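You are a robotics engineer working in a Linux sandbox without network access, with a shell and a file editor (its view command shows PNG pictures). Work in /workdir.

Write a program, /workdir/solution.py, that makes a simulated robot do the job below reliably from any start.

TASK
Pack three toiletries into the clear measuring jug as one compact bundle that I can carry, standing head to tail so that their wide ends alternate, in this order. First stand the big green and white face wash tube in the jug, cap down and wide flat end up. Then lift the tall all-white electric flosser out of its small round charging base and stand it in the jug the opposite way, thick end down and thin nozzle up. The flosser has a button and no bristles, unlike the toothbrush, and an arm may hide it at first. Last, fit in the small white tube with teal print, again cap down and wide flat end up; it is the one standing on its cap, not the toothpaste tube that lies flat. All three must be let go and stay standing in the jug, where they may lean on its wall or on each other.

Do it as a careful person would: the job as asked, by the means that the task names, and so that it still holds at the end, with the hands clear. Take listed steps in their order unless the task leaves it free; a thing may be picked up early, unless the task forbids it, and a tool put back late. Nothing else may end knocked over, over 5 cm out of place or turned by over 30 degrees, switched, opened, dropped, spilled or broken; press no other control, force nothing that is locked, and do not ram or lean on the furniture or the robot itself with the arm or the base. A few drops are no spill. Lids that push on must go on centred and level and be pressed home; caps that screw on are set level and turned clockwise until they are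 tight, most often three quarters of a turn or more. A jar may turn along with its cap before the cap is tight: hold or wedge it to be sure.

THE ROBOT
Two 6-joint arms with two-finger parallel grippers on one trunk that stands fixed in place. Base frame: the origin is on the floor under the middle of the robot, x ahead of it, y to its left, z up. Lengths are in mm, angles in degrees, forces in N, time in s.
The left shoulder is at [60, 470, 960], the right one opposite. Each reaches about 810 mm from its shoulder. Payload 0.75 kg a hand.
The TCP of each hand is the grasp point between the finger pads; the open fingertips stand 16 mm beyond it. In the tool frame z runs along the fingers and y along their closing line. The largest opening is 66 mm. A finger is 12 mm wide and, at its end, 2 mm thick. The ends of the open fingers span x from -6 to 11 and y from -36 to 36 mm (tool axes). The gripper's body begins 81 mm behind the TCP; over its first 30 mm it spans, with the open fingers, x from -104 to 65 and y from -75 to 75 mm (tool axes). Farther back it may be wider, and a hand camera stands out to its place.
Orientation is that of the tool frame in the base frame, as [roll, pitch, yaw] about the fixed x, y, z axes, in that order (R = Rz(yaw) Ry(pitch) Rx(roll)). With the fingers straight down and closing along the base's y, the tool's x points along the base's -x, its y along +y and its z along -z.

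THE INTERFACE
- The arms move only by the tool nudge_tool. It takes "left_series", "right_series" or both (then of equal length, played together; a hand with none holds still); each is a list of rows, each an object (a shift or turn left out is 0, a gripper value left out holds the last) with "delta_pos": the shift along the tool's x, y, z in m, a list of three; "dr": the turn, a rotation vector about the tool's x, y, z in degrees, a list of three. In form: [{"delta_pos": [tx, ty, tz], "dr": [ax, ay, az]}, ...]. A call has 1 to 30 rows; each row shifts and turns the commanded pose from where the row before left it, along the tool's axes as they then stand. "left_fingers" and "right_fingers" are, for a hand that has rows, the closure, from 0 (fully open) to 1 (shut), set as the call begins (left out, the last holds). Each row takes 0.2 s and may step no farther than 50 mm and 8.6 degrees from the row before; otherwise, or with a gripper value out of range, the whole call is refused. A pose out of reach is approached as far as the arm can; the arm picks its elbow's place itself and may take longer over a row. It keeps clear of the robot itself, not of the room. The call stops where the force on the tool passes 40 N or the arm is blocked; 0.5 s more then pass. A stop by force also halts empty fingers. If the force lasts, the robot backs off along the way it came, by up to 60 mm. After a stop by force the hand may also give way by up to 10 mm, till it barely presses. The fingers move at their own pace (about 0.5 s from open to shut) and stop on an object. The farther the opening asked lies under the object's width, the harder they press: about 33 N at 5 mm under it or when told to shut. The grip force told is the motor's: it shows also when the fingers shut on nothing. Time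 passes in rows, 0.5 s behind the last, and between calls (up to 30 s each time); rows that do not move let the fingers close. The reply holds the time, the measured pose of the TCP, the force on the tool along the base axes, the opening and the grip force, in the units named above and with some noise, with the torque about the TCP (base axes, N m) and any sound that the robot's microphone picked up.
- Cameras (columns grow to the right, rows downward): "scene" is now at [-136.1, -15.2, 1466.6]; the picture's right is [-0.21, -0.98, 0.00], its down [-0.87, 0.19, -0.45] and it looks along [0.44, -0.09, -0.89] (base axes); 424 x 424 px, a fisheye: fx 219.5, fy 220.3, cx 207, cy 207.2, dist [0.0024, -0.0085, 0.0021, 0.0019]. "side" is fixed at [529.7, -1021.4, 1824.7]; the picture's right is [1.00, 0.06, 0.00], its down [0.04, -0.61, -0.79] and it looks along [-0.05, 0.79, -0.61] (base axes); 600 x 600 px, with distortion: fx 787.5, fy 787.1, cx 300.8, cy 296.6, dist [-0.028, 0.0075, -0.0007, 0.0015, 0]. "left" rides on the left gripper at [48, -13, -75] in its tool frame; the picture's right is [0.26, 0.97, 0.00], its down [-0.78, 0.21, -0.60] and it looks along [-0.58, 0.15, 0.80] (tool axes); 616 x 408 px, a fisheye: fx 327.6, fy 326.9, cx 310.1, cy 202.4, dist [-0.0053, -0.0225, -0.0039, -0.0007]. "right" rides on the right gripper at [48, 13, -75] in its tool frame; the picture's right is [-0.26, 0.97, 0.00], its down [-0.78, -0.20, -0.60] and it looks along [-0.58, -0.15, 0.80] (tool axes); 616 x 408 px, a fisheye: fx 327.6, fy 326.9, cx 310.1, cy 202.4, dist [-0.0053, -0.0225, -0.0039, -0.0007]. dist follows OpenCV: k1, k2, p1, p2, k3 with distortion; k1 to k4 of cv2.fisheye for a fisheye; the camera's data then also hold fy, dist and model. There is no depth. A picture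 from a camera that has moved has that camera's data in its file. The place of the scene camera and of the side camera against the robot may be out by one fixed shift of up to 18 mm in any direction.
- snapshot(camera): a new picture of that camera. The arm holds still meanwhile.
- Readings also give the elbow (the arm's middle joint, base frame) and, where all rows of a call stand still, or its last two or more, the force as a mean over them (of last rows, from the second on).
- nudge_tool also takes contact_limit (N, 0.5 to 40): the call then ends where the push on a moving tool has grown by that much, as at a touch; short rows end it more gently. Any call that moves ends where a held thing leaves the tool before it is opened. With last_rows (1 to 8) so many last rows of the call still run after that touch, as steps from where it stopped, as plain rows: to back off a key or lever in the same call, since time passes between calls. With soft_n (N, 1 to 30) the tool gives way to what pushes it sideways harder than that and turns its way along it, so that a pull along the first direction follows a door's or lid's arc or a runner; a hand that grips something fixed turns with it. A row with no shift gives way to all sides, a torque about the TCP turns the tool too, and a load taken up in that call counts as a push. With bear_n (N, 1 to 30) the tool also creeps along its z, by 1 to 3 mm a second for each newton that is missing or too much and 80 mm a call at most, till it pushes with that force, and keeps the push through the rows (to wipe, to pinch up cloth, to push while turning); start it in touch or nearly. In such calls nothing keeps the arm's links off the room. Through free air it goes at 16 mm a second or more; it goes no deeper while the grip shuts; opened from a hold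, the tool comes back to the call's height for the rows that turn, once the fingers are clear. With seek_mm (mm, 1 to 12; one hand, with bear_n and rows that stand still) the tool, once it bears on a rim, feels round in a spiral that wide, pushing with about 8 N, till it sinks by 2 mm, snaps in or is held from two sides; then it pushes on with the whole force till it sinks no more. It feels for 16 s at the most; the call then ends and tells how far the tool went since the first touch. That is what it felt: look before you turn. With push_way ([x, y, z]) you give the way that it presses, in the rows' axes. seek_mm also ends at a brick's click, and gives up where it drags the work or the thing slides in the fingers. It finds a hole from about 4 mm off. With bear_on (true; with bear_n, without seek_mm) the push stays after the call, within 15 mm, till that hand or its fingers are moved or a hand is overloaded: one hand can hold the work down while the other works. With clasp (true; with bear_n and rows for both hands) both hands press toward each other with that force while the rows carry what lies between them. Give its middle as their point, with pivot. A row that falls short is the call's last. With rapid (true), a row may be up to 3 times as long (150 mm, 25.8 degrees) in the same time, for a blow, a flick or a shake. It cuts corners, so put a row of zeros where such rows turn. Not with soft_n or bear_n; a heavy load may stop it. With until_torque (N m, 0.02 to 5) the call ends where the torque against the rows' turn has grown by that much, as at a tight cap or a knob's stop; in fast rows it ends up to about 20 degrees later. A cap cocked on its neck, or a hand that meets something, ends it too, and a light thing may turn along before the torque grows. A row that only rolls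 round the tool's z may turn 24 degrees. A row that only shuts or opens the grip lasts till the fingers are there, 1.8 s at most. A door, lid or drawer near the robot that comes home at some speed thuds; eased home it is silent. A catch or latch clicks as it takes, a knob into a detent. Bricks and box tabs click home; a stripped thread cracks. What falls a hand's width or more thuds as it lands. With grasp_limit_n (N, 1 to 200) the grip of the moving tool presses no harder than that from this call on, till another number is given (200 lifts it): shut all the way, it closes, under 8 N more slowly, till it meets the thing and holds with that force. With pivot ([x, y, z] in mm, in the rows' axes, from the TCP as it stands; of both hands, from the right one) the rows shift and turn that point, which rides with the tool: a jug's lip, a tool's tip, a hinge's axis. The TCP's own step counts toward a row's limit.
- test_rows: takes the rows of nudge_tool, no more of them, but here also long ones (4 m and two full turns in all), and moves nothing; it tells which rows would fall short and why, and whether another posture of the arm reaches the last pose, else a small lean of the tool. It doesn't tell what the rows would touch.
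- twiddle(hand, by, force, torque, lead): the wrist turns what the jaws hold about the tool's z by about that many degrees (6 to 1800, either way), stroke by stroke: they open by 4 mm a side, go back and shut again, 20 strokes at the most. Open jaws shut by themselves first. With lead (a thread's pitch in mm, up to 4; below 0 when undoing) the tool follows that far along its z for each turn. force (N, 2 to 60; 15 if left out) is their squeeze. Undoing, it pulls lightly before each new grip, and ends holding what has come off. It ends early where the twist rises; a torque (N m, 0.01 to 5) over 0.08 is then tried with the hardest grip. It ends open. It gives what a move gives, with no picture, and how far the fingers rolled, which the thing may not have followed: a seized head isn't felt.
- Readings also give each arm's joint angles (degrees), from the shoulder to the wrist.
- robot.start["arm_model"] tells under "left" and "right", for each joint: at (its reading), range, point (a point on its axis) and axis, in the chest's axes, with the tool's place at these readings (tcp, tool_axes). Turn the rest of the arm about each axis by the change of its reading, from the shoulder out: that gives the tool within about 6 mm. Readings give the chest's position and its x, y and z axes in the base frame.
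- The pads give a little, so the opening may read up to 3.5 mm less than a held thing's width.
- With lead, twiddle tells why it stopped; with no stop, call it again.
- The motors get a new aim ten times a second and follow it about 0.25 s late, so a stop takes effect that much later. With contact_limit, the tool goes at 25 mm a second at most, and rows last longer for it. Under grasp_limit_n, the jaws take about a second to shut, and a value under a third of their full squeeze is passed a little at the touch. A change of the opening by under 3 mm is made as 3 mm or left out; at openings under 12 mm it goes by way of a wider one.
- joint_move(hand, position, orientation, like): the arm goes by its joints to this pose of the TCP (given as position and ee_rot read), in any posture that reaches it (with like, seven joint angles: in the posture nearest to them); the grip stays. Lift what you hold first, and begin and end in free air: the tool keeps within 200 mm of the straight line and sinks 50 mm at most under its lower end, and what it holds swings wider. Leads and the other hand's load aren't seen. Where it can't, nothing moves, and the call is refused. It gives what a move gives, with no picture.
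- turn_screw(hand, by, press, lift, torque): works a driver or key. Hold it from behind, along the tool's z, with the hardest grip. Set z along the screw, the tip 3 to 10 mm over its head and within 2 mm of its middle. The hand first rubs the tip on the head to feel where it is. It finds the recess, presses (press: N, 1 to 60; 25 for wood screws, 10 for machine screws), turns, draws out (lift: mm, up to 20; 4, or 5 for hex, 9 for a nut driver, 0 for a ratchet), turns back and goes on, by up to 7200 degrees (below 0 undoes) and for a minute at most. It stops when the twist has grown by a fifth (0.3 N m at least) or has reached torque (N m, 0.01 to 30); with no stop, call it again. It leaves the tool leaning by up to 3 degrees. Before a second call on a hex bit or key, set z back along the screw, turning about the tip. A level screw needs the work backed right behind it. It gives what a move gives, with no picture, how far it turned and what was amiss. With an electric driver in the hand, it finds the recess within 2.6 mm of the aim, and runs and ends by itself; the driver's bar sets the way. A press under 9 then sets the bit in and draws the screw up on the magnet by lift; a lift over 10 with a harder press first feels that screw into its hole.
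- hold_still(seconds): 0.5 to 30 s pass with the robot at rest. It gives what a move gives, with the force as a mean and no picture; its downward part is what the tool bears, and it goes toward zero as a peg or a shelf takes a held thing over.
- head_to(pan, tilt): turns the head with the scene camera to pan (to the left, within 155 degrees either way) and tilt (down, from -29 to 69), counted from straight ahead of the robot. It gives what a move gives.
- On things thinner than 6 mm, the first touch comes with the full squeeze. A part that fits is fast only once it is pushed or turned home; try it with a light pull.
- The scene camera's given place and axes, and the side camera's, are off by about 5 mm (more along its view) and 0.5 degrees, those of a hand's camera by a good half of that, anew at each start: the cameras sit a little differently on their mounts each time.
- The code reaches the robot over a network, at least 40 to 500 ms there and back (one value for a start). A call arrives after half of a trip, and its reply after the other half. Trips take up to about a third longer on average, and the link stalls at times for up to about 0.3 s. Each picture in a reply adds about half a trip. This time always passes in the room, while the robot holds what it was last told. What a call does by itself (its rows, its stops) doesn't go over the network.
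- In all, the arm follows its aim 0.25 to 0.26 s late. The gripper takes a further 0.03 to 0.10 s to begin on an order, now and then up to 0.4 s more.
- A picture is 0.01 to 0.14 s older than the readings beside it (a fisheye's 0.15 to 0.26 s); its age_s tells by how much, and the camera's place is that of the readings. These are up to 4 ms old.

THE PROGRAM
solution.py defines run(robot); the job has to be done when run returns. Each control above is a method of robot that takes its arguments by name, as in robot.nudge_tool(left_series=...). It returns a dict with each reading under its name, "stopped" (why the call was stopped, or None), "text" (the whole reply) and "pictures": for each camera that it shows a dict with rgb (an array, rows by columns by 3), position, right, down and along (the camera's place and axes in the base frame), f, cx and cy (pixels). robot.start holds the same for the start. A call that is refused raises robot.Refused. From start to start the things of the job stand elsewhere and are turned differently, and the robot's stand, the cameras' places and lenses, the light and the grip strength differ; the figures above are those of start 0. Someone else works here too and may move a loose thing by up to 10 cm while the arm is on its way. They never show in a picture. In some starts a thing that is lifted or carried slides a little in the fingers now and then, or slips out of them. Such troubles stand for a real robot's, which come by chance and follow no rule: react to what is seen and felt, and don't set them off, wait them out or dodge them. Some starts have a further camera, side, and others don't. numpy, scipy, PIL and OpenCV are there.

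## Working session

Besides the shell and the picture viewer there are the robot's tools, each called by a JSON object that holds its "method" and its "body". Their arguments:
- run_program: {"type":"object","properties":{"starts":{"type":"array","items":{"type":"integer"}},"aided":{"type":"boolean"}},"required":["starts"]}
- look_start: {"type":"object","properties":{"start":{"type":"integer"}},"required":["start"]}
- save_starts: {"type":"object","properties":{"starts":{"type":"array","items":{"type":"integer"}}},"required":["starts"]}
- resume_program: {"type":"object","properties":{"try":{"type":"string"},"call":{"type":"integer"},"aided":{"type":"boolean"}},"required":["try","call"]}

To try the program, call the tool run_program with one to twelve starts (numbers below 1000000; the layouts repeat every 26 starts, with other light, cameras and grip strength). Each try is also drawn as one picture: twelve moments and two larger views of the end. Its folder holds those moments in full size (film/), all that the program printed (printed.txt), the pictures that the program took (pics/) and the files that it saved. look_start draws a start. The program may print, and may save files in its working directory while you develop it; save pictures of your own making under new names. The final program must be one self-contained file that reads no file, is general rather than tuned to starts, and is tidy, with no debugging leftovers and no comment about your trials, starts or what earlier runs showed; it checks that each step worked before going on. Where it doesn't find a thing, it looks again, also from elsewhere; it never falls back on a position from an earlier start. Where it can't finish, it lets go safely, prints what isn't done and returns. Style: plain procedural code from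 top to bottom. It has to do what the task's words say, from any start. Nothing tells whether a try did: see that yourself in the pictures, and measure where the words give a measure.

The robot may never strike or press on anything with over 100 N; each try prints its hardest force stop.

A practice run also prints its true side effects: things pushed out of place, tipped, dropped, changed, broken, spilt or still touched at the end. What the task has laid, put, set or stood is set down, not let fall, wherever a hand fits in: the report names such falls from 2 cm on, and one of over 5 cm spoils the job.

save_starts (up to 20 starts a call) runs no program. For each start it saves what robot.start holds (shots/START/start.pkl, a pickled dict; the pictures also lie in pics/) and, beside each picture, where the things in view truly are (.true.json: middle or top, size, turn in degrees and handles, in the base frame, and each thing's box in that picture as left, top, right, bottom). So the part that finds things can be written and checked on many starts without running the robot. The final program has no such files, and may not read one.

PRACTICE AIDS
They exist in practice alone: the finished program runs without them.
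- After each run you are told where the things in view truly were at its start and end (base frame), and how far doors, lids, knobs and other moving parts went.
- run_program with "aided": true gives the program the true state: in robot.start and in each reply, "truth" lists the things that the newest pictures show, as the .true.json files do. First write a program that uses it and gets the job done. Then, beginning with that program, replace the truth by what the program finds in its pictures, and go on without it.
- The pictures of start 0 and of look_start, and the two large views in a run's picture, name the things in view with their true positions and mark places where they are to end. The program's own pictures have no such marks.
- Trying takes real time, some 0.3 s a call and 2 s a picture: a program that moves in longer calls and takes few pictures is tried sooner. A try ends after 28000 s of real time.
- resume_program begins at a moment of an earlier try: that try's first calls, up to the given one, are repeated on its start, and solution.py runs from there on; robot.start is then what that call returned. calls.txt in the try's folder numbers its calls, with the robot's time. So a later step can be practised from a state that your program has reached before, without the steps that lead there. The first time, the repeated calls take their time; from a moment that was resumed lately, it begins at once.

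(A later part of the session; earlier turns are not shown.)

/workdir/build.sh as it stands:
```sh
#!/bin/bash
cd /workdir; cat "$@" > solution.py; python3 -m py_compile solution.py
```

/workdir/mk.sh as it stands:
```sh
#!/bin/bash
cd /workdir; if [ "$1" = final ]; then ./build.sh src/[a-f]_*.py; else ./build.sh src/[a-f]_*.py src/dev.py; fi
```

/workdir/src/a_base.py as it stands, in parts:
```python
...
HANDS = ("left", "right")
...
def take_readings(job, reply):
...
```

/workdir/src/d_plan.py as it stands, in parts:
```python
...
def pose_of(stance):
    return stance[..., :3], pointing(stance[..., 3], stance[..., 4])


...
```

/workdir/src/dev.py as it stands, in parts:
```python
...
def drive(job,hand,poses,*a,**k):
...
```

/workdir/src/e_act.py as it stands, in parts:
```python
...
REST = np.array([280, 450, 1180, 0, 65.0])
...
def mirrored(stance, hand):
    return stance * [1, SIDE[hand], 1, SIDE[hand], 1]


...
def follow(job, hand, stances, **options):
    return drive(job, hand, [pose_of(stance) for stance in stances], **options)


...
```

{"method": "run_program", "body": {"starts": [3], "aided": true}}

```text
start 3: the program ran to its end; ended at 329 s after 148 calls; force stops 0; side effects: none; picture: runs/010_start3/film.png
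truly, at the start (base frame, mm): face wash tube middle [386.0, 174.0, 970.0], turned 178.0 degrees; jug top [437.0, 22.0, 904.0], turned -170.0 degrees; power flosser middle [778.0, 466.0, 1036.0], turned -78.0 degrees; muscle gel tube middle [312.0, -162.0, 956.0], turned -47.0 degrees; hairbrush middle [444.0, 322.0, 930.0], turned -7.0 degrees; white face cloth middle [479.0, 341.0, 907.0], its own corners [[336.0, 248.0, 905.0], [340.0, 252.0, 910.0], [639.0, 286.0, 908.0], [636.0, 289.0, 903.0]], 50% lying open; measuring jug middle [423.0, 19.0, 972.0], turned -170.0 degrees; box clasp middle [602.0, 98.0, 944.0], turned to -0.0 degrees (shut 0.0, open 80.0); mirror light knob middle [681.0, 342.0, 955.0], turned to 0.0 degrees (shut 0.0, open 90.0); lighted mirror head middle [727.0, 329.0, 1282.0], turned to 29.6 degrees (shut -10.0, open 32.0)
truly, at the end (base frame, mm): face wash tube middle [467.0, 23.0, 976.0], turned 126.0 degrees; jug top [436.0, 18.0, 904.0], turned -166.0 degrees; power flosser middle [458.0, 5.0, 1013.0], turned 46.0 degrees; muscle gel tube middle [435.0, -12.0, 960.0], turned 126.0 degrees; hairbrush middle [444.0, 322.0, 930.0], turned -7.0 degrees; white face cloth middle [479.0, 341.0, 907.0], its own corners [[336.0, 248.0, 905.0], [340.0, 252.0, 910.0], [639.0, 286.0, 908.0], [636.0, 289.0, 903.0]], 50% lying open
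truly, parts that move: box clasp turns from 0 (shut) to 80 (open) degrees: -0 at the start, -0 to -0 on the way, -0 at the end; mirror light knob turns from 0 (shut) to 90 (open) degrees: 0 at the start, 0 to 0 on the way, 0 at the end; lighted mirror head turns from -10 (shut) to 32 (open) degrees: 29.6 at the start, 29.6 to 29.6 on the way, 29.6 at the end; jewelry box lid turns from 0 (shut) to 92 (open) degrees: -0 at the start, -0 to -0 on the way, -0 at the end; flosser button slides from 0 (shut) to 2 (open) mm: -0 at the start, -0 to -0 on the way, -0 at the end; soap pump slides from 0 (shut) to 12 (open) mm: -0 at the start, -0 to -0 on the way, -0 at the end; main tap lever turns from 0 (shut) to 24 (open) degrees: -0 at the start, -0 to -0 on the way, -0 at the end; top vanity drawer slides from 0 (shut) to 380 (open) mm: 0 at the start, 0 to 0 on the way, 0 at the end
```

```bash
cd /workdir; sed 's/  */ /g; s/\[ /[/g; s/\. / /g; s/\.\]/]/g' runs/010_start3/dev.txt | cut -c1-235 | head -62
```

```text
 43.5 CAL 1911 902.3 [-0.5 -0.1 -0.2 0.3 0.5 1.2 -0 0.3 0.1 4 -1.3 1 ] [-1 0.2 -0.7 3.3 0.1 1 -0 -0.1 0 -0.9 -0.7 3.4]
 43.5 find_all LOCATE jug 14 [437.7 25 902.3 0 ] 347 0.55 err [0.7 3 ] -10
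 43.5 find_all LOCATE face wash 14 [385.3 176.4 902.3 -2.3] 369 0.73 err [-0.7 2.4] -0
 43.5 find_all LOCATE flosser 14 [773.5 468.8 919.3 0 ] 90 0.54 err [-4.5 2.8] 78
 43.5 find_all LOCATE small tube 14 [312.5 -158.7 902.3 132.7] 210 0.62 err [0.5 3.3] -0
 43.5 PLAN 2.34
 43.5 face wash left [22.5 2.3 -56.3 57.1 10.7 -2.6 8.1 1.6 -0.7 -0 128.7]
 43.5 flosser left [-20.8 18 -10.4 20 0.5 -11.1 -15.2 0.2 -0 0.6 172 ]
 43.5 small tube right [-12 -24.9 49.5 65.3 10 11.3 -8.7 15.6 -51.5 -3.5 106 ]
 73.5 travel/follow l [281 454 1175 0 66] err [0.7 3.6 -4.7] [0.4 0.9 -0.5] lag [-1 -4 5] F [1 2 -4] op 66.0 q [-2 90 5] 
 78.5 watch_jug/look/travel/follow r [297 -138 1112 51 65] err [-6.1 -9.2 -22.8] [-0.4 3.1 1.6] lag [1 2 4] F [-6 -10 -6] op 66.0 q [-4 71 3] 
 78.5 watch_jug/look PHOTO 14 r jug [437.0, 22.0, 904.0]
 78.5 update LOCATE jug 1 [439 25.7 902.3 0 ] 41 0.53 err [2 3.7] -10
 78.5 update LOCATE jug 15 [437.7 25 902.3 0 ] 387 0.56 err [0.7 3 ] -10
 84.6 pick_tube/look/travel/follow l [315 229 1074 -35 57] err [-0.3 4.5 1.8] [0.1 -0.4 -0.4] lag [-3 -3 -4] F [1 1 8] op 66.0 q [-8 53 13] 
 84.6 pick_tube/look PHOTO 15 l jug [437.0, 22.0, 904.0]
 84.6 pick_tube/update LOCATE face wash 1 [382.8 178.6 902.3 -2.3] 61 0.74 err [-3.2 4.6] -0
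 90.0 pick_tube/travel/follow l [346 183 1083 -1 57] err [-3.9 3.5 1.4] [-0.1 -0.4 -0.1] lag [3 -4 -1] F [-6 13 -7] op 66.0 q [-30 70 62] 
 91.4 pick_tube/close_in/follow l [356 180 1075 -1 57] err [-2.7 1.2 6.1] [0.4 -0.4 -0.4] lag [3 -1 -6] F [-1 -1 5] op 66.0 q [-29 68 62] 
 92.6 pick_tube/close_in l fingers 44 -> 43.9 0.0
 94.1 pick_tube/close_in/settle l [357 178 1067 -1 57] err [-0.9 -1 -1.3] [0 0.3 0.4] lag [3 -1 -5] F [-5 7 -0] op 43.9 q [-29 68 61] 
 95.9 pick_tube/close_in/follow l [384 174 1034 -1 57] err [1.1 -4.2 3 ] [0.3 -0 -0.2] lag [3 3 -8] F [1 -1 7] op 43.9 q [-30 61 62] 
 97.3 pick_tube/close_in/settle l [383 179 1025 -1 57] err [0.7 0.8 -6.5] [-0.5 0.4 0.4] lag [2 3 -1] F [3 -7 6] op 43.9 q [-30 60 62] 
 98.7 pick_tube/close_in/settle l [383 180 1025 -1 57] err [0.7 1.7 -6.3] [-0.6 0.4 0.4] lag [1 1 5] F [3 -7 -0] op 43.9 q [-30 60 62] 
 100.2 pick_tube/close_in/settle l [384 180 1027 -1 57] err [1 1.4 -3.8] [-0.6 0.4 0.2] lag [0 -1 9] F [1 0 -6] op 43.9 q [-30 60 62] 
 101.6 pick_tube/close_in/settle l [383 178 1030 -1 57] err [0.7 -0.3 -1 ] [0 -0 -0.1] lag [-1 -0 10] F [6 -4 -3] op 43.9 q [-30 60 62] 
 102.8 pick_tube/close_in l fingers 0 -> 11.9 21.2
 104.4 pick_tube/follow l [381 180 1052 -1 58] err [-1.6 1 -13.9] [-1.5 1.2 0.8] lag [1 -1 14] F [1 0 -10] op 11.9 q [-29 66 59] mine [-57.7 154.6] 921 1 | true face c-jug [-54 156] foot 921.0 tilt 1 yaw 178.0
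 110.8 put_in/travel/follow l [438 54 1200 -57 47] err [-6.6 -1.3 -1.2] [1 0.9 0.4] lag [2 -2 0] F [-17 18 -18] op 11.9 q [9 72 -13] mine [5.5 20.5] 1071 10 | true face c-jug [6 17] foot 1067.0 tilt 10 yaw 121.0
 112.3 put_in/settle l [445 52 1192 -56 47] err [0.4 -3.3 -1 ] [-0.1 0.3 0.1] lag [2 1 1] F [3 -4 4] op 11.9 q [8 69 -13] mine [12.9 18.1] 1063 10 | true face c-jug [14 16] foot 1059.0 tilt 10 yaw 122.0
 113.7 put_in/settle l [446 53 1189 -56 47] err [2.1 -1.9 -4.2] [0.2 0.5 -0.1] lag [-0 3 6] F [10 -12 12] op 11.9 q [8 69 -13] mine [14.5 19.7] 1060 10 | true face c-jug [15 17] foot 1056.0 tilt 10 yaw 122.0
 115.1 put_in/settle l [447 53 1185 -56 47] err [2.9 -2.1 -7.8] [0.2 0.7 -0.3] lag [-3 5 13] F [12 -14 10] op 11.9 q [9 69 -13] mine [15.2 19.6] 1056 10 | true face c-jug [16 17] foot 1052.0 tilt 10 yaw 122.0
 116.5 put_in/settle l [446 55 1188 -56 47] err [1.4 -0.1 -5.7] [0.1 0.3 -0.3] lag [-5 5 19] F [20 -19 14] op 11.9 q [9 68 -13] mine [14 21.3] 1059 10 | true face c-jug [15 18] foot 1055.0 tilt 10 yaw 123.0
 116.5 put_in PHOTO 16 r true face c-jug [15 18] foot 1055.0 tilt 10 yaw 123.0 jug [437.0, 22.0, 904.0]
 116.5 put_in/update LOCATE jug 1 [439.2 25.9 902.3 0 ] 39 0.51 err [2.2 3.9] -10
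 116.5 put_in/update LOCATE jug 16 [437.9 25 902.3 0 ] 424 0.56 err [0.9 3 ] -10
 120.2 put_in/follow l [447 53 1159 -56 49] err [-1.1 4.7 4.7] [-0.3 -0.2 0 ] lag [-3 1 14] F [16 -16 11] op 11.9 q [8 65 -14] mine [14 20.9] 1030 8 | true face c-jug [15 19] foot 1026.0 tilt 8 yaw 122.0
 123.2 put_in/follow l [450 46 1135 -56 50] err [-1.8 4.3 19.7] [-0.3 -2 0.1] lag [-0 -3 -5] F [4 -1 8] op 11.9 q [8 63 -14] mine [16.7 14.3] 1005 7 | true face c-jug [18 12] foot 1003.0 tilt 7 yaw 122.0
 126.8 put_in/follow l [457 33 1076 -56 54] err [0.6 -0.8 -0.3] [-0.2 0 0.1] lag [0 -2 -5] F [3 -4 7] op 11.9 q [7 60 -13] mine [20.4 6.2] 945 3 | true face c-jug [21 4] foot 945.0 tilt 2 yaw 122.0
 129.3 STOP stopped in row 6 (left hand): the force on the tool changed by as much as was asked; the commanded pose now lies on the row's line, as far along as th
 129.3 put_in/follow l [460 28 1035 -56 57] err [-0.3 1.3 -1.9] [0.1 0.4 -0.1] lag [0 0 0] F [-4 5 -6] op 11.9 q [6 58 -13] mine [21.7 3.8] 904 0 | true face c-jug [22 1] foot 904.0 tilt 2 yaw 122.0
 130.7 put_in/settle l [460 28 1035 -56 57] err [-0.3 1.3 -1.9] [0.1 0.4 -0.1] lag [0 -1 2] F [-9 10 -8] op 11.9 q [6 58 -13] mine [21.7 3.8] 904 0 | true face c-jug [22 1] foot 904.0 tilt 2 yaw 122.0
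 132.2 put_in/settle l [461 27 1035 -56 57] err [0.6 0.2 -1.2] [-0 -0 -0.1] lag [-0 -2 3] F [6 -6 2] op 11.9 q [6 58 -13] mine [22.9 2.4] 904 0 | true face c-jug [23 0] foot 905.0 tilt 1 yaw 122.0
 132.2 put_in PHOTO 17 r true face c-jug [23 0] foot 905.0 tilt 1 yaw 122.0 jug [437.0, 22.0, 904.0]
 133.6 put_in l fingers 23 -> 22.8 0.2
 136.0 put_in/follow l [441 49 1079 -57 58] err [-0.8 -5.4 -8 ] [0.3 0.6 0.1] lag [-1 4 11] F [8 -10 -3] op 22.8 q [6 64 -13] 
 141.1 put_in/travel/follow l [428 75 1145 -56 56] err [-2.5 2.3 4.7] [-0 -0.8 0.2] lag [2 -2 -5] F [-12 12 -11] op 22.8 q [6 72 -13] 
 143.1 put_in l fingers 66 -> 66.0 0.1
 148.2 put_in/look/travel/follow l [376 108 1140 -56 76] err [-1.4 4.6 8.7] [-0.7 -1.4 0.1] lag [2 -3 -9] F [-15 18 -16] op 66.0 q [1 97 -9] 
 148.2 put_in/look PHOTO 18 l true face c-jug [22 -1] foot 904.0 tilt 0 yaw 122.0 jug [437.0, 22.0, 904.0]
 148.2 put_in PHOTO 19 r true face c-jug [22 -1] foot 904.0 tilt 0 yaw 122.0 jug [437.0, 22.0, 904.0]
 154.7 travel/follow l [287 453 1179 0 64] err [7.3 2.8 -0.7] [1.9 -0.8 -1 ] lag [-1 -3 0] F [9 -3 8] op 66.0 q [-0 88 4] 
 159.8 watch_jug/look/travel/follow r [300 -132 1132 52 63] err [-3.1 -3.3 -3.6] [0.6 0.8 -0.1] lag [2 4 3] F [-3 -6 -5] op 66.0 q [-5 71 2] 
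 159.8 watch_jug/look PHOTO 20 r true face c-jug [22 -1] foot 904.0 tilt 0 yaw 122.0 jug [437.0, 22.0, 904.0]
 159.8 update LOCATE jug 1 [437.9 25.2 902.3 0 ] 40 0.52 err [0.9 3.2] -10
 159.8 update LOCATE jug 17 [437.9 25.1 902.3 0 ] 464 0.56 err [0.9 3.1] -10
 165.9 pick_flosser/travel/follow l [552 524 1094 -16 19] err [0.3 -3.8 2.2] [1.6 -1.4 -1.6] lag [3 -0 2] F [-12 -6 -2] op 66.0 q [86 33 -98] 
 168.2 pick_flosser/follow l [643 576 1110 -26 42] err [-4.9 3.6 -0.9] [0.4 -0.4 -1.3] lag [4 -4 1] F [-22 -10 -9] op 66.0 q [38 66 -54] 
 168.2 pick_flosser PHOTO 21 l true face c-jug [22 -1] foot 904.0 tilt 0 yaw 122.0 jug [437.0, 22.0, 904.0]
 170.2 pick_flosser/follow l [650 506 1072 -15 33] err [2.2 3.9 -19.8] [1.2 0.7 -1.9] lag [-2 -3 18] F [21 5 2] op 66.0 q [44 34 -53] 
 170.2 pick_flosser PHOTO 22 l true face c-jug [22 -1] foot 904.0 tilt 0 yaw 122.0 jug [437.0, 22.0, 904.0]
 170.2 pick_flosser LOCATE flosser 2 [775.1 469.4 919.3 0 ] 88 0.70 err [-2.9 3.4] 78
```

View /workdir/runs/010_start3/film.png

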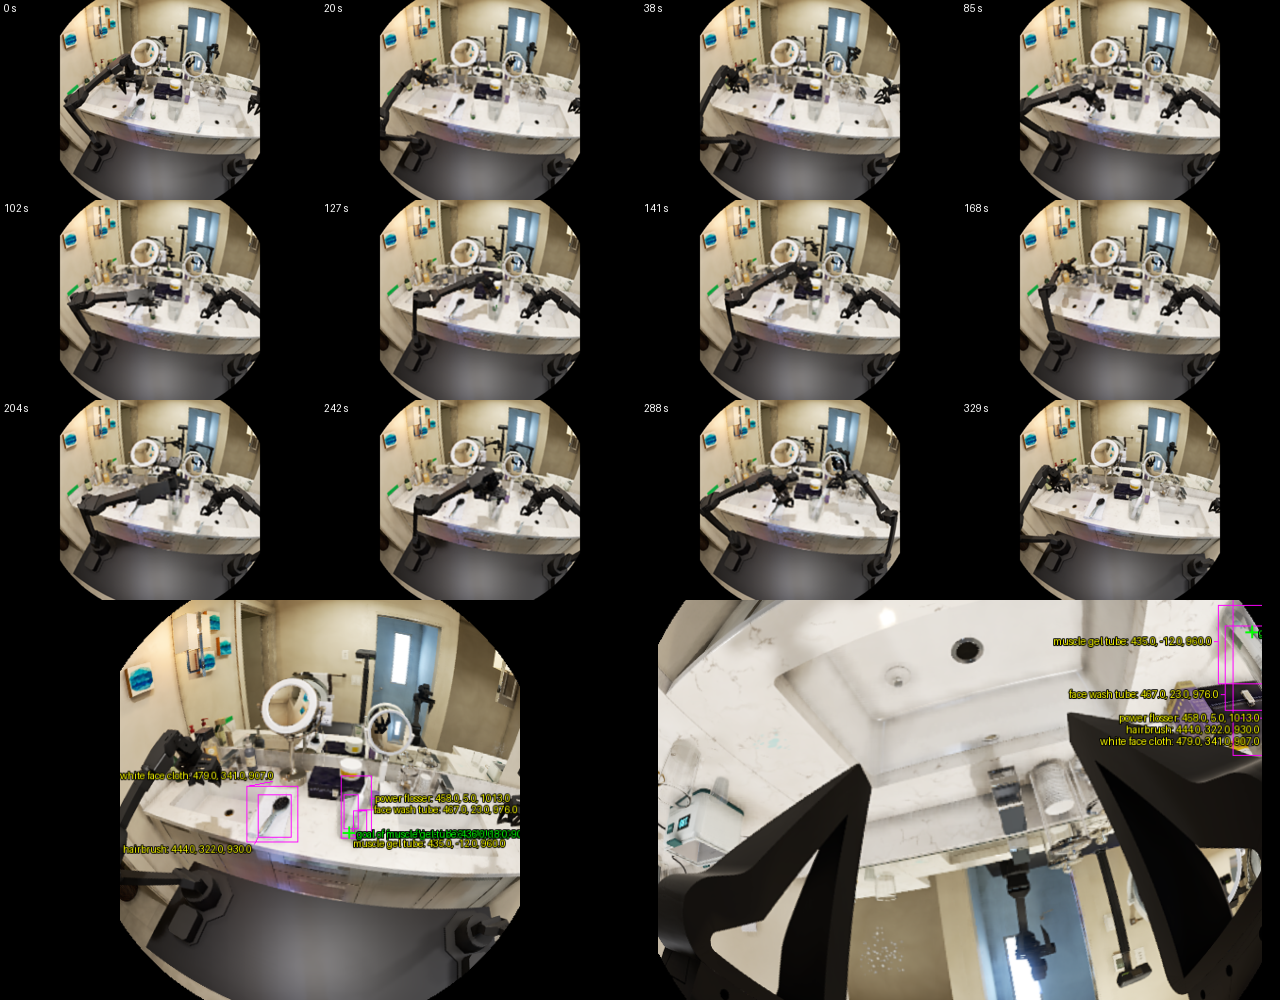

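```bash
cd /workdir; cat > lg.sh <<'E'
#!/bin/bash
# lg.sh run t0 t1 [width]
awk -v a=$2 -v b=$3 '$1+0>=a && $1+0<=b' runs/$1/dev.txt | sed 's/  */ /g; s/\[ /[/g; s/\. / /g; s/\.\]/]/g; s/ \]/]/g; s/\/follow//; s/true //g; s/c-jug //g; s/ yaw [-0-9.]*//g; s/close_in/ci/; s/pick_flosser/pf/; s/pick_tube/pt/; s/put_in/pi/; s/stopped in row//; s/the force on the tool changed by as much as was asked.*/CONTACT/' | cut -c1-${4:-200}
E
chmod +x lg.sh; ./lg.sh 010_start3 171 250
```

```text
 172.3 pf l [698 492 1118 -15 20] err [-4.7 2.6 -0.8] [0.9 -0.3 -1.4] lag [4 -4 1] F [-18 -3 -1] op 66.0 q [58 27 -64] 
 174.0 pf/ci l [729 485 1105 -15 20] err [-5.3 4.5 -1.4] [0.8 -0.4 -1.4] lag [5 -4 1] F [-22 -1 -3] op 66.0 q [54 27 -59] 
 175.2 pf/ci l fingers 44 -> 43.9 0.2
 176.6 pf/ci/settle l [734 480 1106 -15 20] err [-0.5 -0.3 -0.7] [-0.2 0.3 0] lag [5 -3 0] F [-22 -3 -5] op 43.9 q [49 26 -55] 
 178.6 pf/ci l [778 471 1093 -15 20] err [2.6 1.9 1.8] [0 0.3 -0] lag [2 -5 -2] F [-29 -3 -5] op 43.9 q [40 30 -45] 
 180.1 pf/ci/settle l [778 469 1085 -15 20] err [2.8 -0.1 -6.4] [0.1 0.4 -0.2] lag [-1 -4 4] F [14 2 4] op 43.9 q [42 28 -47] 
 181.5 pf/ci/settle l [778 469 1082 -15 21] err [2.5 -0.1 -9.2] [0.2 0.6 -0.4] lag [-3 -4 14] F [21 4 4] op 43.9 q [42 28 -47] 
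 182.9 pf/ci/settle l [777 469 1080 -15 21] err [2.3 -0.4 -10.8] [0 0.9 0.1] lag [-6 -4 24] F [24 4 0] op 43.9 q [41 28 -47] 
 184.5 pf/ci/settle l [775 467 1089 -15 20] err [0.1 -2.4 -2] [0.5 -0.1 -0] lag [-6 -2 26] F [32 3 2] op 43.9 q [43 28 -48] 
 185.9 pf/ci l fingers 0 -> 19.4 20.8
 187.8 pf/settle l [773 469 1117 -15 20] err [-2.5 -0.1 3.6] [0 -0 0] lag [-3 -3 20] F [1 -0 -4] op 3.7 q [37 32 -41] mine [334.8 444.2] 943 0 | flos [336 444] foot 932.0 tilt 2
 189.2 pf/settle l [773 469 1120 -15 20] err [-2.2 -0.1 6.2] [-0.1 -0.3 0] lag [-0 -3 14] F [-19 -2 -8] op 3.7 q [37 32 -41] mine [335.3 444.1] 945 0 | flos [336 444] foot 935.0 tilt 2
 190.7 pf/settle l [774 470 1122 -15 19] err [-1.4 0.5 8.6] [-0.2 -1.2 0.4] lag [1 -4 5] F [3 2 2] op 3.7 q [38 31 -42] mine [336.9 444.5] 948 1 | flos [338 445] foot 937.0 tilt 3
 192.1 pf/settle l [774 469 1116 -15 20] err [-1 -0.2 2.7] [0.1 -0.3 0] lag [2 -3 2] F [-30 -4 -8] op 3.7 q [37 32 -41] mine [336.5 444] 942 0 | flos [337 444] foot 931.0 tilt 2
 194.9 pf l [675 497 1101 -15 21] err [6.5 -1.2 -13.9] [0.3 1.2 -0.6] lag [-4 -2 17] F [23 3 1] op 3.7 q [63 26 -70] mine [236.4 471.9] 927 1 | flos [254 468] foot 921.0 tilt 22
 197.3 pf l [555 533 1149 -15 20] err [2.4 3.8 -12.5] [0.9 0.3 -1.9] lag [-3 -5 13] F [18 4 2] op 3.7 q [67 36 -76] mine [117.2 507.8] 974 0 | flos [129 504] foot 964.0 tilt 17
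 203.7 pi/travel l [395 38 1236 -11 18] err [-6.7 8.4 -8.1] [-0.8 0.1 -0.6] lag [7 -7 -6] F [-7 20 -12] op 3.7 q [-64 64 66] mine [-41.3 12.1] 1061 2 | flos [-32 10] foot 1053.0 tilt 19
 205.3 pi/settle l [401 26 1237 -12 18] err [-0.7 -3.3 1.1] [-0 -0.3 -0.3] lag [7 -4 -7] F [-10 19 -12] op 3.7 q [-63 63 65] mine [-34.9 0.4] 1063 2 | flos [-26 -2] foot 1054.0 tilt 18
 206.7 pi/settle l [402 27 1236 -12 18] err [0.7 -2.1 0.1] [0 0 0.1] lag [7 -2 -7] F [-4 7 -5] op 3.7 q [-62 63 64] mine [-33.9 1.6] 1062 2 | flos [-25 0] foot 1053.0 tilt 18
 208.2 pi/settle l [402 27 1231 -13 18] err [0.8 -2.7 -4.3] [0.1 0.3 0.5] lag [6 1 -3] F [3 -11 6] op 3.7 q [-62 63 64] mine [-34 1.1] 1057 2 | flos [-25 0] foot 1049.0 tilt 18
 209.6 pi/settle l [403 27 1229 -13 19] err [1.6 -2.4 -6.7] [0 0.6 0.6] lag [4 3 4] F [6 -18 8] op 3.7 q [-62 63 64] mine [-33.5 1.4] 1055 1 | flos [-25 0] foot 1046.0 tilt 17
 209.6 pi PHOTO 23 r face [22 -1] foot 904.0 tilt 0 flos [-25 0] foot 1046.0 tilt 17 jug [437.0, 22.0, 904.0]
 209.6 pi/update LOCATE jug 1 [438.1 24.6 902.3 0] 36 0.47 err [1.1 2.6] -10
 209.6 pi/update LOCATE jug 18 [437.9 25 902.3 0] 499 0.56 err [0.9 3] -10
 213.2 pi l [406 31 1191 -12 19] err [1.7 -0.8 -5.9] [-0.3 0.3 0.1] lag [3 5 10] F [8 -22 5] op 3.7 q [-66 59 72] mine [-30.2 5.6] 1016 1 | flos [-26 4] foot 1005.0 tilt 12
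 215.8 pi l [410 34 1157 -12 18] err [1.5 -0.2 0.1] [-0.3 -0.2 0.1] lag [2 6 10] F [7 -22 3] op 3.7 q [-70 56 80] mine [-27 8.7] 983 2 | flos [-27 8] foot 970.0 tilt 9
 218.6 pi l [412 39 1121 -12 19] err [0.9 2.8 2.8] [0.2 -0.2 -0.1] lag [2 4 8] F [6 -19 2] op 3.7 q [-74 52 87] mine [-24.7 14.2] 946 1 | flos [-26 14] foot 934.0 tilt 8
 221.5 pi l [414 45 1097 -12 18] err [-0.1 6.1 18.9] [0.5 -1 -1.6] lag [2 -1 -11] F [1 -4 5] op 3.7 q [-78 50 95] mine [-22 19.9] 923 2 | flos [-24 18] foot 910.0 tilt 8
 223.2 pi/settle l [415 42 1090 -12 18] err [0.7 3 11.7] [0.2 -1.5 -0.4] lag [2 -4 -23] F [-3 8 7] op 3.7 q [-80 51 96] mine [-20.8 16.7] 916 2 | flos [-23 16] foot 903.0 tilt 7
 224.8 pi/settle l [415 40 1090 -12 18] err [0.8 1.2 11.6] [0.1 -1.7 -0.2] lag [1 -5 -34] F [-4 10 11] op 3.7 q [-80 51 96] mine [-20.5 14.9] 916 2 | flos [-23 15] foot 903.0 tilt 7
 224.8 pi PHOTO 24 r face [23 1] foot 904.0 tilt 0 flos [-23 15] foot 903.0 tilt 7 jug [437.0, 22.0, 904.0]
 226.7 pi l fingers 15 -> 15.6 3.8
 229.3 TEXT head pan, tilt: [12.4, 38.0] heard: click  9 (left hand): the hel
 229.3 STOP  9 (left hand): the held thing left the tool; the commanded pose is now the measured one
 229.3 pi l [361 47 1077 -12 21] err [2.1 -3.8 -21.3] [-0.6 1.6 0.9] lag [0 0 0] F [2 0 0] op 15.0 q [-77 57 96] 
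 234.4 pi/travel l [323 53 1122 -13 20] err [0.8 -5.8 -9.4] [-0.1 0.6 1.1] lag [-1 5 9] F [5 -18 3] op 15.0 q [-74 63 91] 
 236.7 pi l fingers 66 -> 66.0 0.1
 241.8 pi/look/travel l [335 52 1128 -19 75] err [-3.5 -0.7 4.4] [-0.7 -0 0.1] lag [2 -0 -4] F [-14 23 -18] op 66.0 q [-11 101 37] 
 241.8 pi/look PHOTO 25 l face [27 -1] foot 904.0 tilt 0 flos [12 -24] foot 902.0 tilt 30 jug [438.0, 20.0, 904.0]
 241.8 pi PHOTO 26 r face [27 -1] foot 904.0 tilt 0 flos [12 -24] foot 902.0 tilt 30 jug [438.0, 20.0, 904.0]
 247.6 travel r [282 -446 1190 1 63] err [2.3 4 10.1] [-0.8 -2.1 -0.2] lag [5 2 3] F [2 3 -7] op 66.0 q [-7 90 7] 
```

```bash
cd /workdir
cat > src/probe2.py <<'E'
import pickle
def run(robot):
    job={'robot':robot,'counter':900.0}
    for h in HANDS: job[h]={'offsets':np.zeros(12)}
    take_readings(job,robot.start);L=[];rs=np.random.default_rng(1)
    class R:
        start=robot.start
        def nudge_tool(s,**k):
            r=robot.nudge_tool(**k);L.append((h,k,r[h+'_joint angles'],r[h+'_position'],r[h+'_ee_rot'],r[h+'_force'],r['stopped']));return r
    job['robot']=R();h='right'
    drive(job,h,[pose_of(mirrored(REST,h))],40)
    for h in HANDS:
        for st in ([250,0,1135,0,65],[350,300,1160,-65,80],[560,440,1130,-10,25],[430,60,1150,-45,45],[300,300,1100,-30,70]):
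            st=mirrored(np.array(st,float),h)
            follow(job,h,[st],step=40)
            for k in range(9):
                follow(job,h,[st+rs.normal(size=5)*[1,1,1,.3,.3]*(4 if k%2 else 12)],step=10)
        follow(job,h,[mirrored(REST,h)],step=40)
    pickle.dump((robot.start['arm_model'],{k:v for k,v in robot.start.items() if k not in('pictures','truth')},L),open('log.pkl','wb'))
E
./build.sh src/[a-e]_*.py src/probe2.py
```

```text
(no output)
```

{"method": "run_program", "body": {"starts": [3,0], "aided": true}}

```text
start 3: the program ran to its end; ended at 205 s after 103 calls; force stops 0; side effects: none; picture: runs/011_start3/film.png
truly, at the start (base frame, mm): face wash tube middle [386.0, 174.0, 970.0], turned 178.0 degrees; jug top [437.0, 22.0, 904.0], turned -170.0 degrees; power flosser middle [778.0, 466.0, 1036.0], turned -78.0 degrees; muscle gel tube middle [312.0, -162.0, 956.0], turned -47.0 degrees; hairbrush middle [444.0, 322.0, 930.0], turned -7.0 degrees; white face cloth middle [479.0, 341.0, 907.0], its own corners [[336.0, 248.0, 905.0], [340.0, 252.0, 910.0], [639.0, 286.0, 908.0], [636.0, 289.0, 903.0]], 50% lying open; measuring jug middle [423.0, 19.0, 972.0], turned -170.0 degrees; box clasp middle [602.0, 98.0, 944.0], turned to -0.0 degrees (shut 0.0, open 80.0); mirror light knob middle [681.0, 342.0, 955.0], turned to 0.0 degrees (shut 0.0, open 90.0); lighted mirror head middle [727.0, 329.0, 1282.0], turned to 29.6 degrees (shut -10.0, open 32.0)
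truly, at the end (base frame, mm): face wash tube middle [386.0, 174.0, 970.0], turned 178.0 degrees; jug top [437.0, 22.0, 904.0], turned -170.0 degrees; power flosser middle [778.0, 466.0, 1036.0], turned -78.0 degrees; muscle gel tube middle [312.0, -162.0, 956.0], turned -47.0 degrees; hairbrush middle [444.0, 322.0, 930.0], turned -7.0 degrees; white face cloth middle [479.0, 341.0, 907.0], its own corners [[336.0, 248.0, 905.0], [340.0, 252.0, 910.0], [639.0, 286.0, 908.0], [636.0, 289.0, 903.0]], 50% lying open
truly, parts that move: box clasp turns from 0 (shut) to 80 (open) degrees: -0 at the start, -0 to -0 on the way, -0 at the end; mirror light knob turns from 0 (shut) to 90 (open) degrees: 0 at the start, 0 to 0 on the way, 0 at the end; lighted mirror head turns from -10 (shut) to 32 (open) degrees: 29.6 at the start, 29.6 to 29.6 on the way, 29.6 at the end; top vanity drawer slides from 0 (shut) to 380 (open) mm: 0 at the start, 0 to 0 on the way, 0 at the end; jewelry box lid turns from 0 (shut) to 92 (open) degrees: -0 at the start, -0 to -0 on the way, -0 at the end; flosser button slides from 0 (shut) to 2 (open) mm: -0 at the start, -0 to -0 on the way, -0 at the end; soap pump slides from 0 (shut) to 12 (open) mm: -0 at the start, -0 to -0 on the way, -0 at the end; main tap lever turns from 0 (shut) to 24 (open) degrees: -0 at the start, -0 to -0 on the way, -0 at the end

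start 0: the program ran to its end; ended at 206 s after 103 calls; force stops 0; side effects: none; picture: runs/011_start0/film.png
truly, at the start (base frame, mm): face wash tube middle [416.0, 7.0, 970.0], turned -170.0 degrees; jug top [378.0, -138.0, 904.0], turned -84.0 degrees; power flosser middle [778.0, 316.0, 1036.0], turned -78.0 degrees; muscle gel tube middle [410.0, -314.0, 956.0], turned 122.0 degrees; measuring jug middle [380.0, -153.0, 972.0], turned -84.0 degrees; hairbrush middle [444.0, 172.0, 930.0], turned -7.0 degrees; white face cloth middle [479.0, 190.0, 907.0], its own corners [[336.0, 98.0, 905.0], [340.0, 102.0, 910.0], [639.0, 136.0, 908.0], [636.0, 139.0, 903.0]], 50% lying open; box clasp middle [602.0, -52.0, 944.0], turned to -0.0 degrees (shut 0.0, open 80.0); bandage box middle [628.0, -220.0, 951.0], turned -90.0 degrees; wrapped bandage middle [633.0, -219.0, 944.0], its own corners [[591.0, -204.0, 902.0], [591.0, -234.0, 902.0], [662.0, -234.0, 996.0], [662.0, -204.0, 996.0]], 68% lying open; wrapped bandage middle [639.0, -221.0, 949.0], its own corners [[602.0, -206.0, 902.0], [602.0, -236.0, 902.0], [665.0, -236.0, 1004.0], [665.0, -206.0, 1004.0]], 60% lying open; wrapped bandage middle [645.0, -219.0, 954.0], its own corners [[614.0, -204.0, 902.0], [614.0, -234.0, 902.0], [667.0, -234.0, 1010.0], [667.0, -204.0, 1010.0]], 49% lying open; wrapped bandage middle [649.0, -221.0, 957.0], its own corners [[622.0, -206.0, 902.0], [622.0, -236.0, 902.0], [668.0, -236.0, 1014.0], [668.0, -206.0, 1014.0]], 45% lying open
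truly, at the end (base frame, mm): face wash tube middle [416.0, 7.0, 970.0], turned -170.0 degrees; jug top [378.0, -138.0, 904.0], turned -84.0 degrees; power flosser middle [778.0, 316.0, 1036.0], turned -78.0 degrees; muscle gel tube middle [410.0, -314.0, 956.0], turned 122.0 degrees; measuring jug middle [380.0, -153.0, 972.0], turned -84.0 degrees; white face cloth middle [479.0, 190.0, 907.0], its own corners [[336.0, 98.0, 905.0], [340.0, 102.0, 910.0], [639.0, 136.0, 908.0], [636.0, 139.0, 903.0]], 50% lying open; hairbrush middle [444.0, 172.0, 930.0], turned -7.0 degrees
truly, parts that move: box clasp turns from 0 (shut) to 80 (open) degrees: -0 at the start, -0 to -0 on the way, -0 at the end; top vanity drawer slides from 0 (shut) to 380 (open) mm: 0 at the start, 0 to 0 on the way, 0 at the end; mirror light knob turns from 0 (shut) to 90 (open) degrees: 0 at the start, 0 to 0 on the way, 0 at the end; lighted mirror head turns from -10 (shut) to 32 (open) degrees: 29.6 at the start, 29.6 to 29.6 on the way, 29.6 at the end; flosser button slides from 0 (shut) to 2 (open) mm: -0 at the start, -0 to -0 on the way, -0 at the end; corner tap lever turns from 0 (shut) to 24 (open) degrees: -0 at the start, -0 to -0 on the way, -0 at the end; jewelry box lid turns from 0 (shut) to 92 (open) degrees: -0 at the start, -0 to -0 on the way, -0 at the end; white mirror head turns from -15 (shut) to 35 (open) degrees: 17.1 at the start, 17.1 to 17.1 on the way, 17.1 at the end
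```

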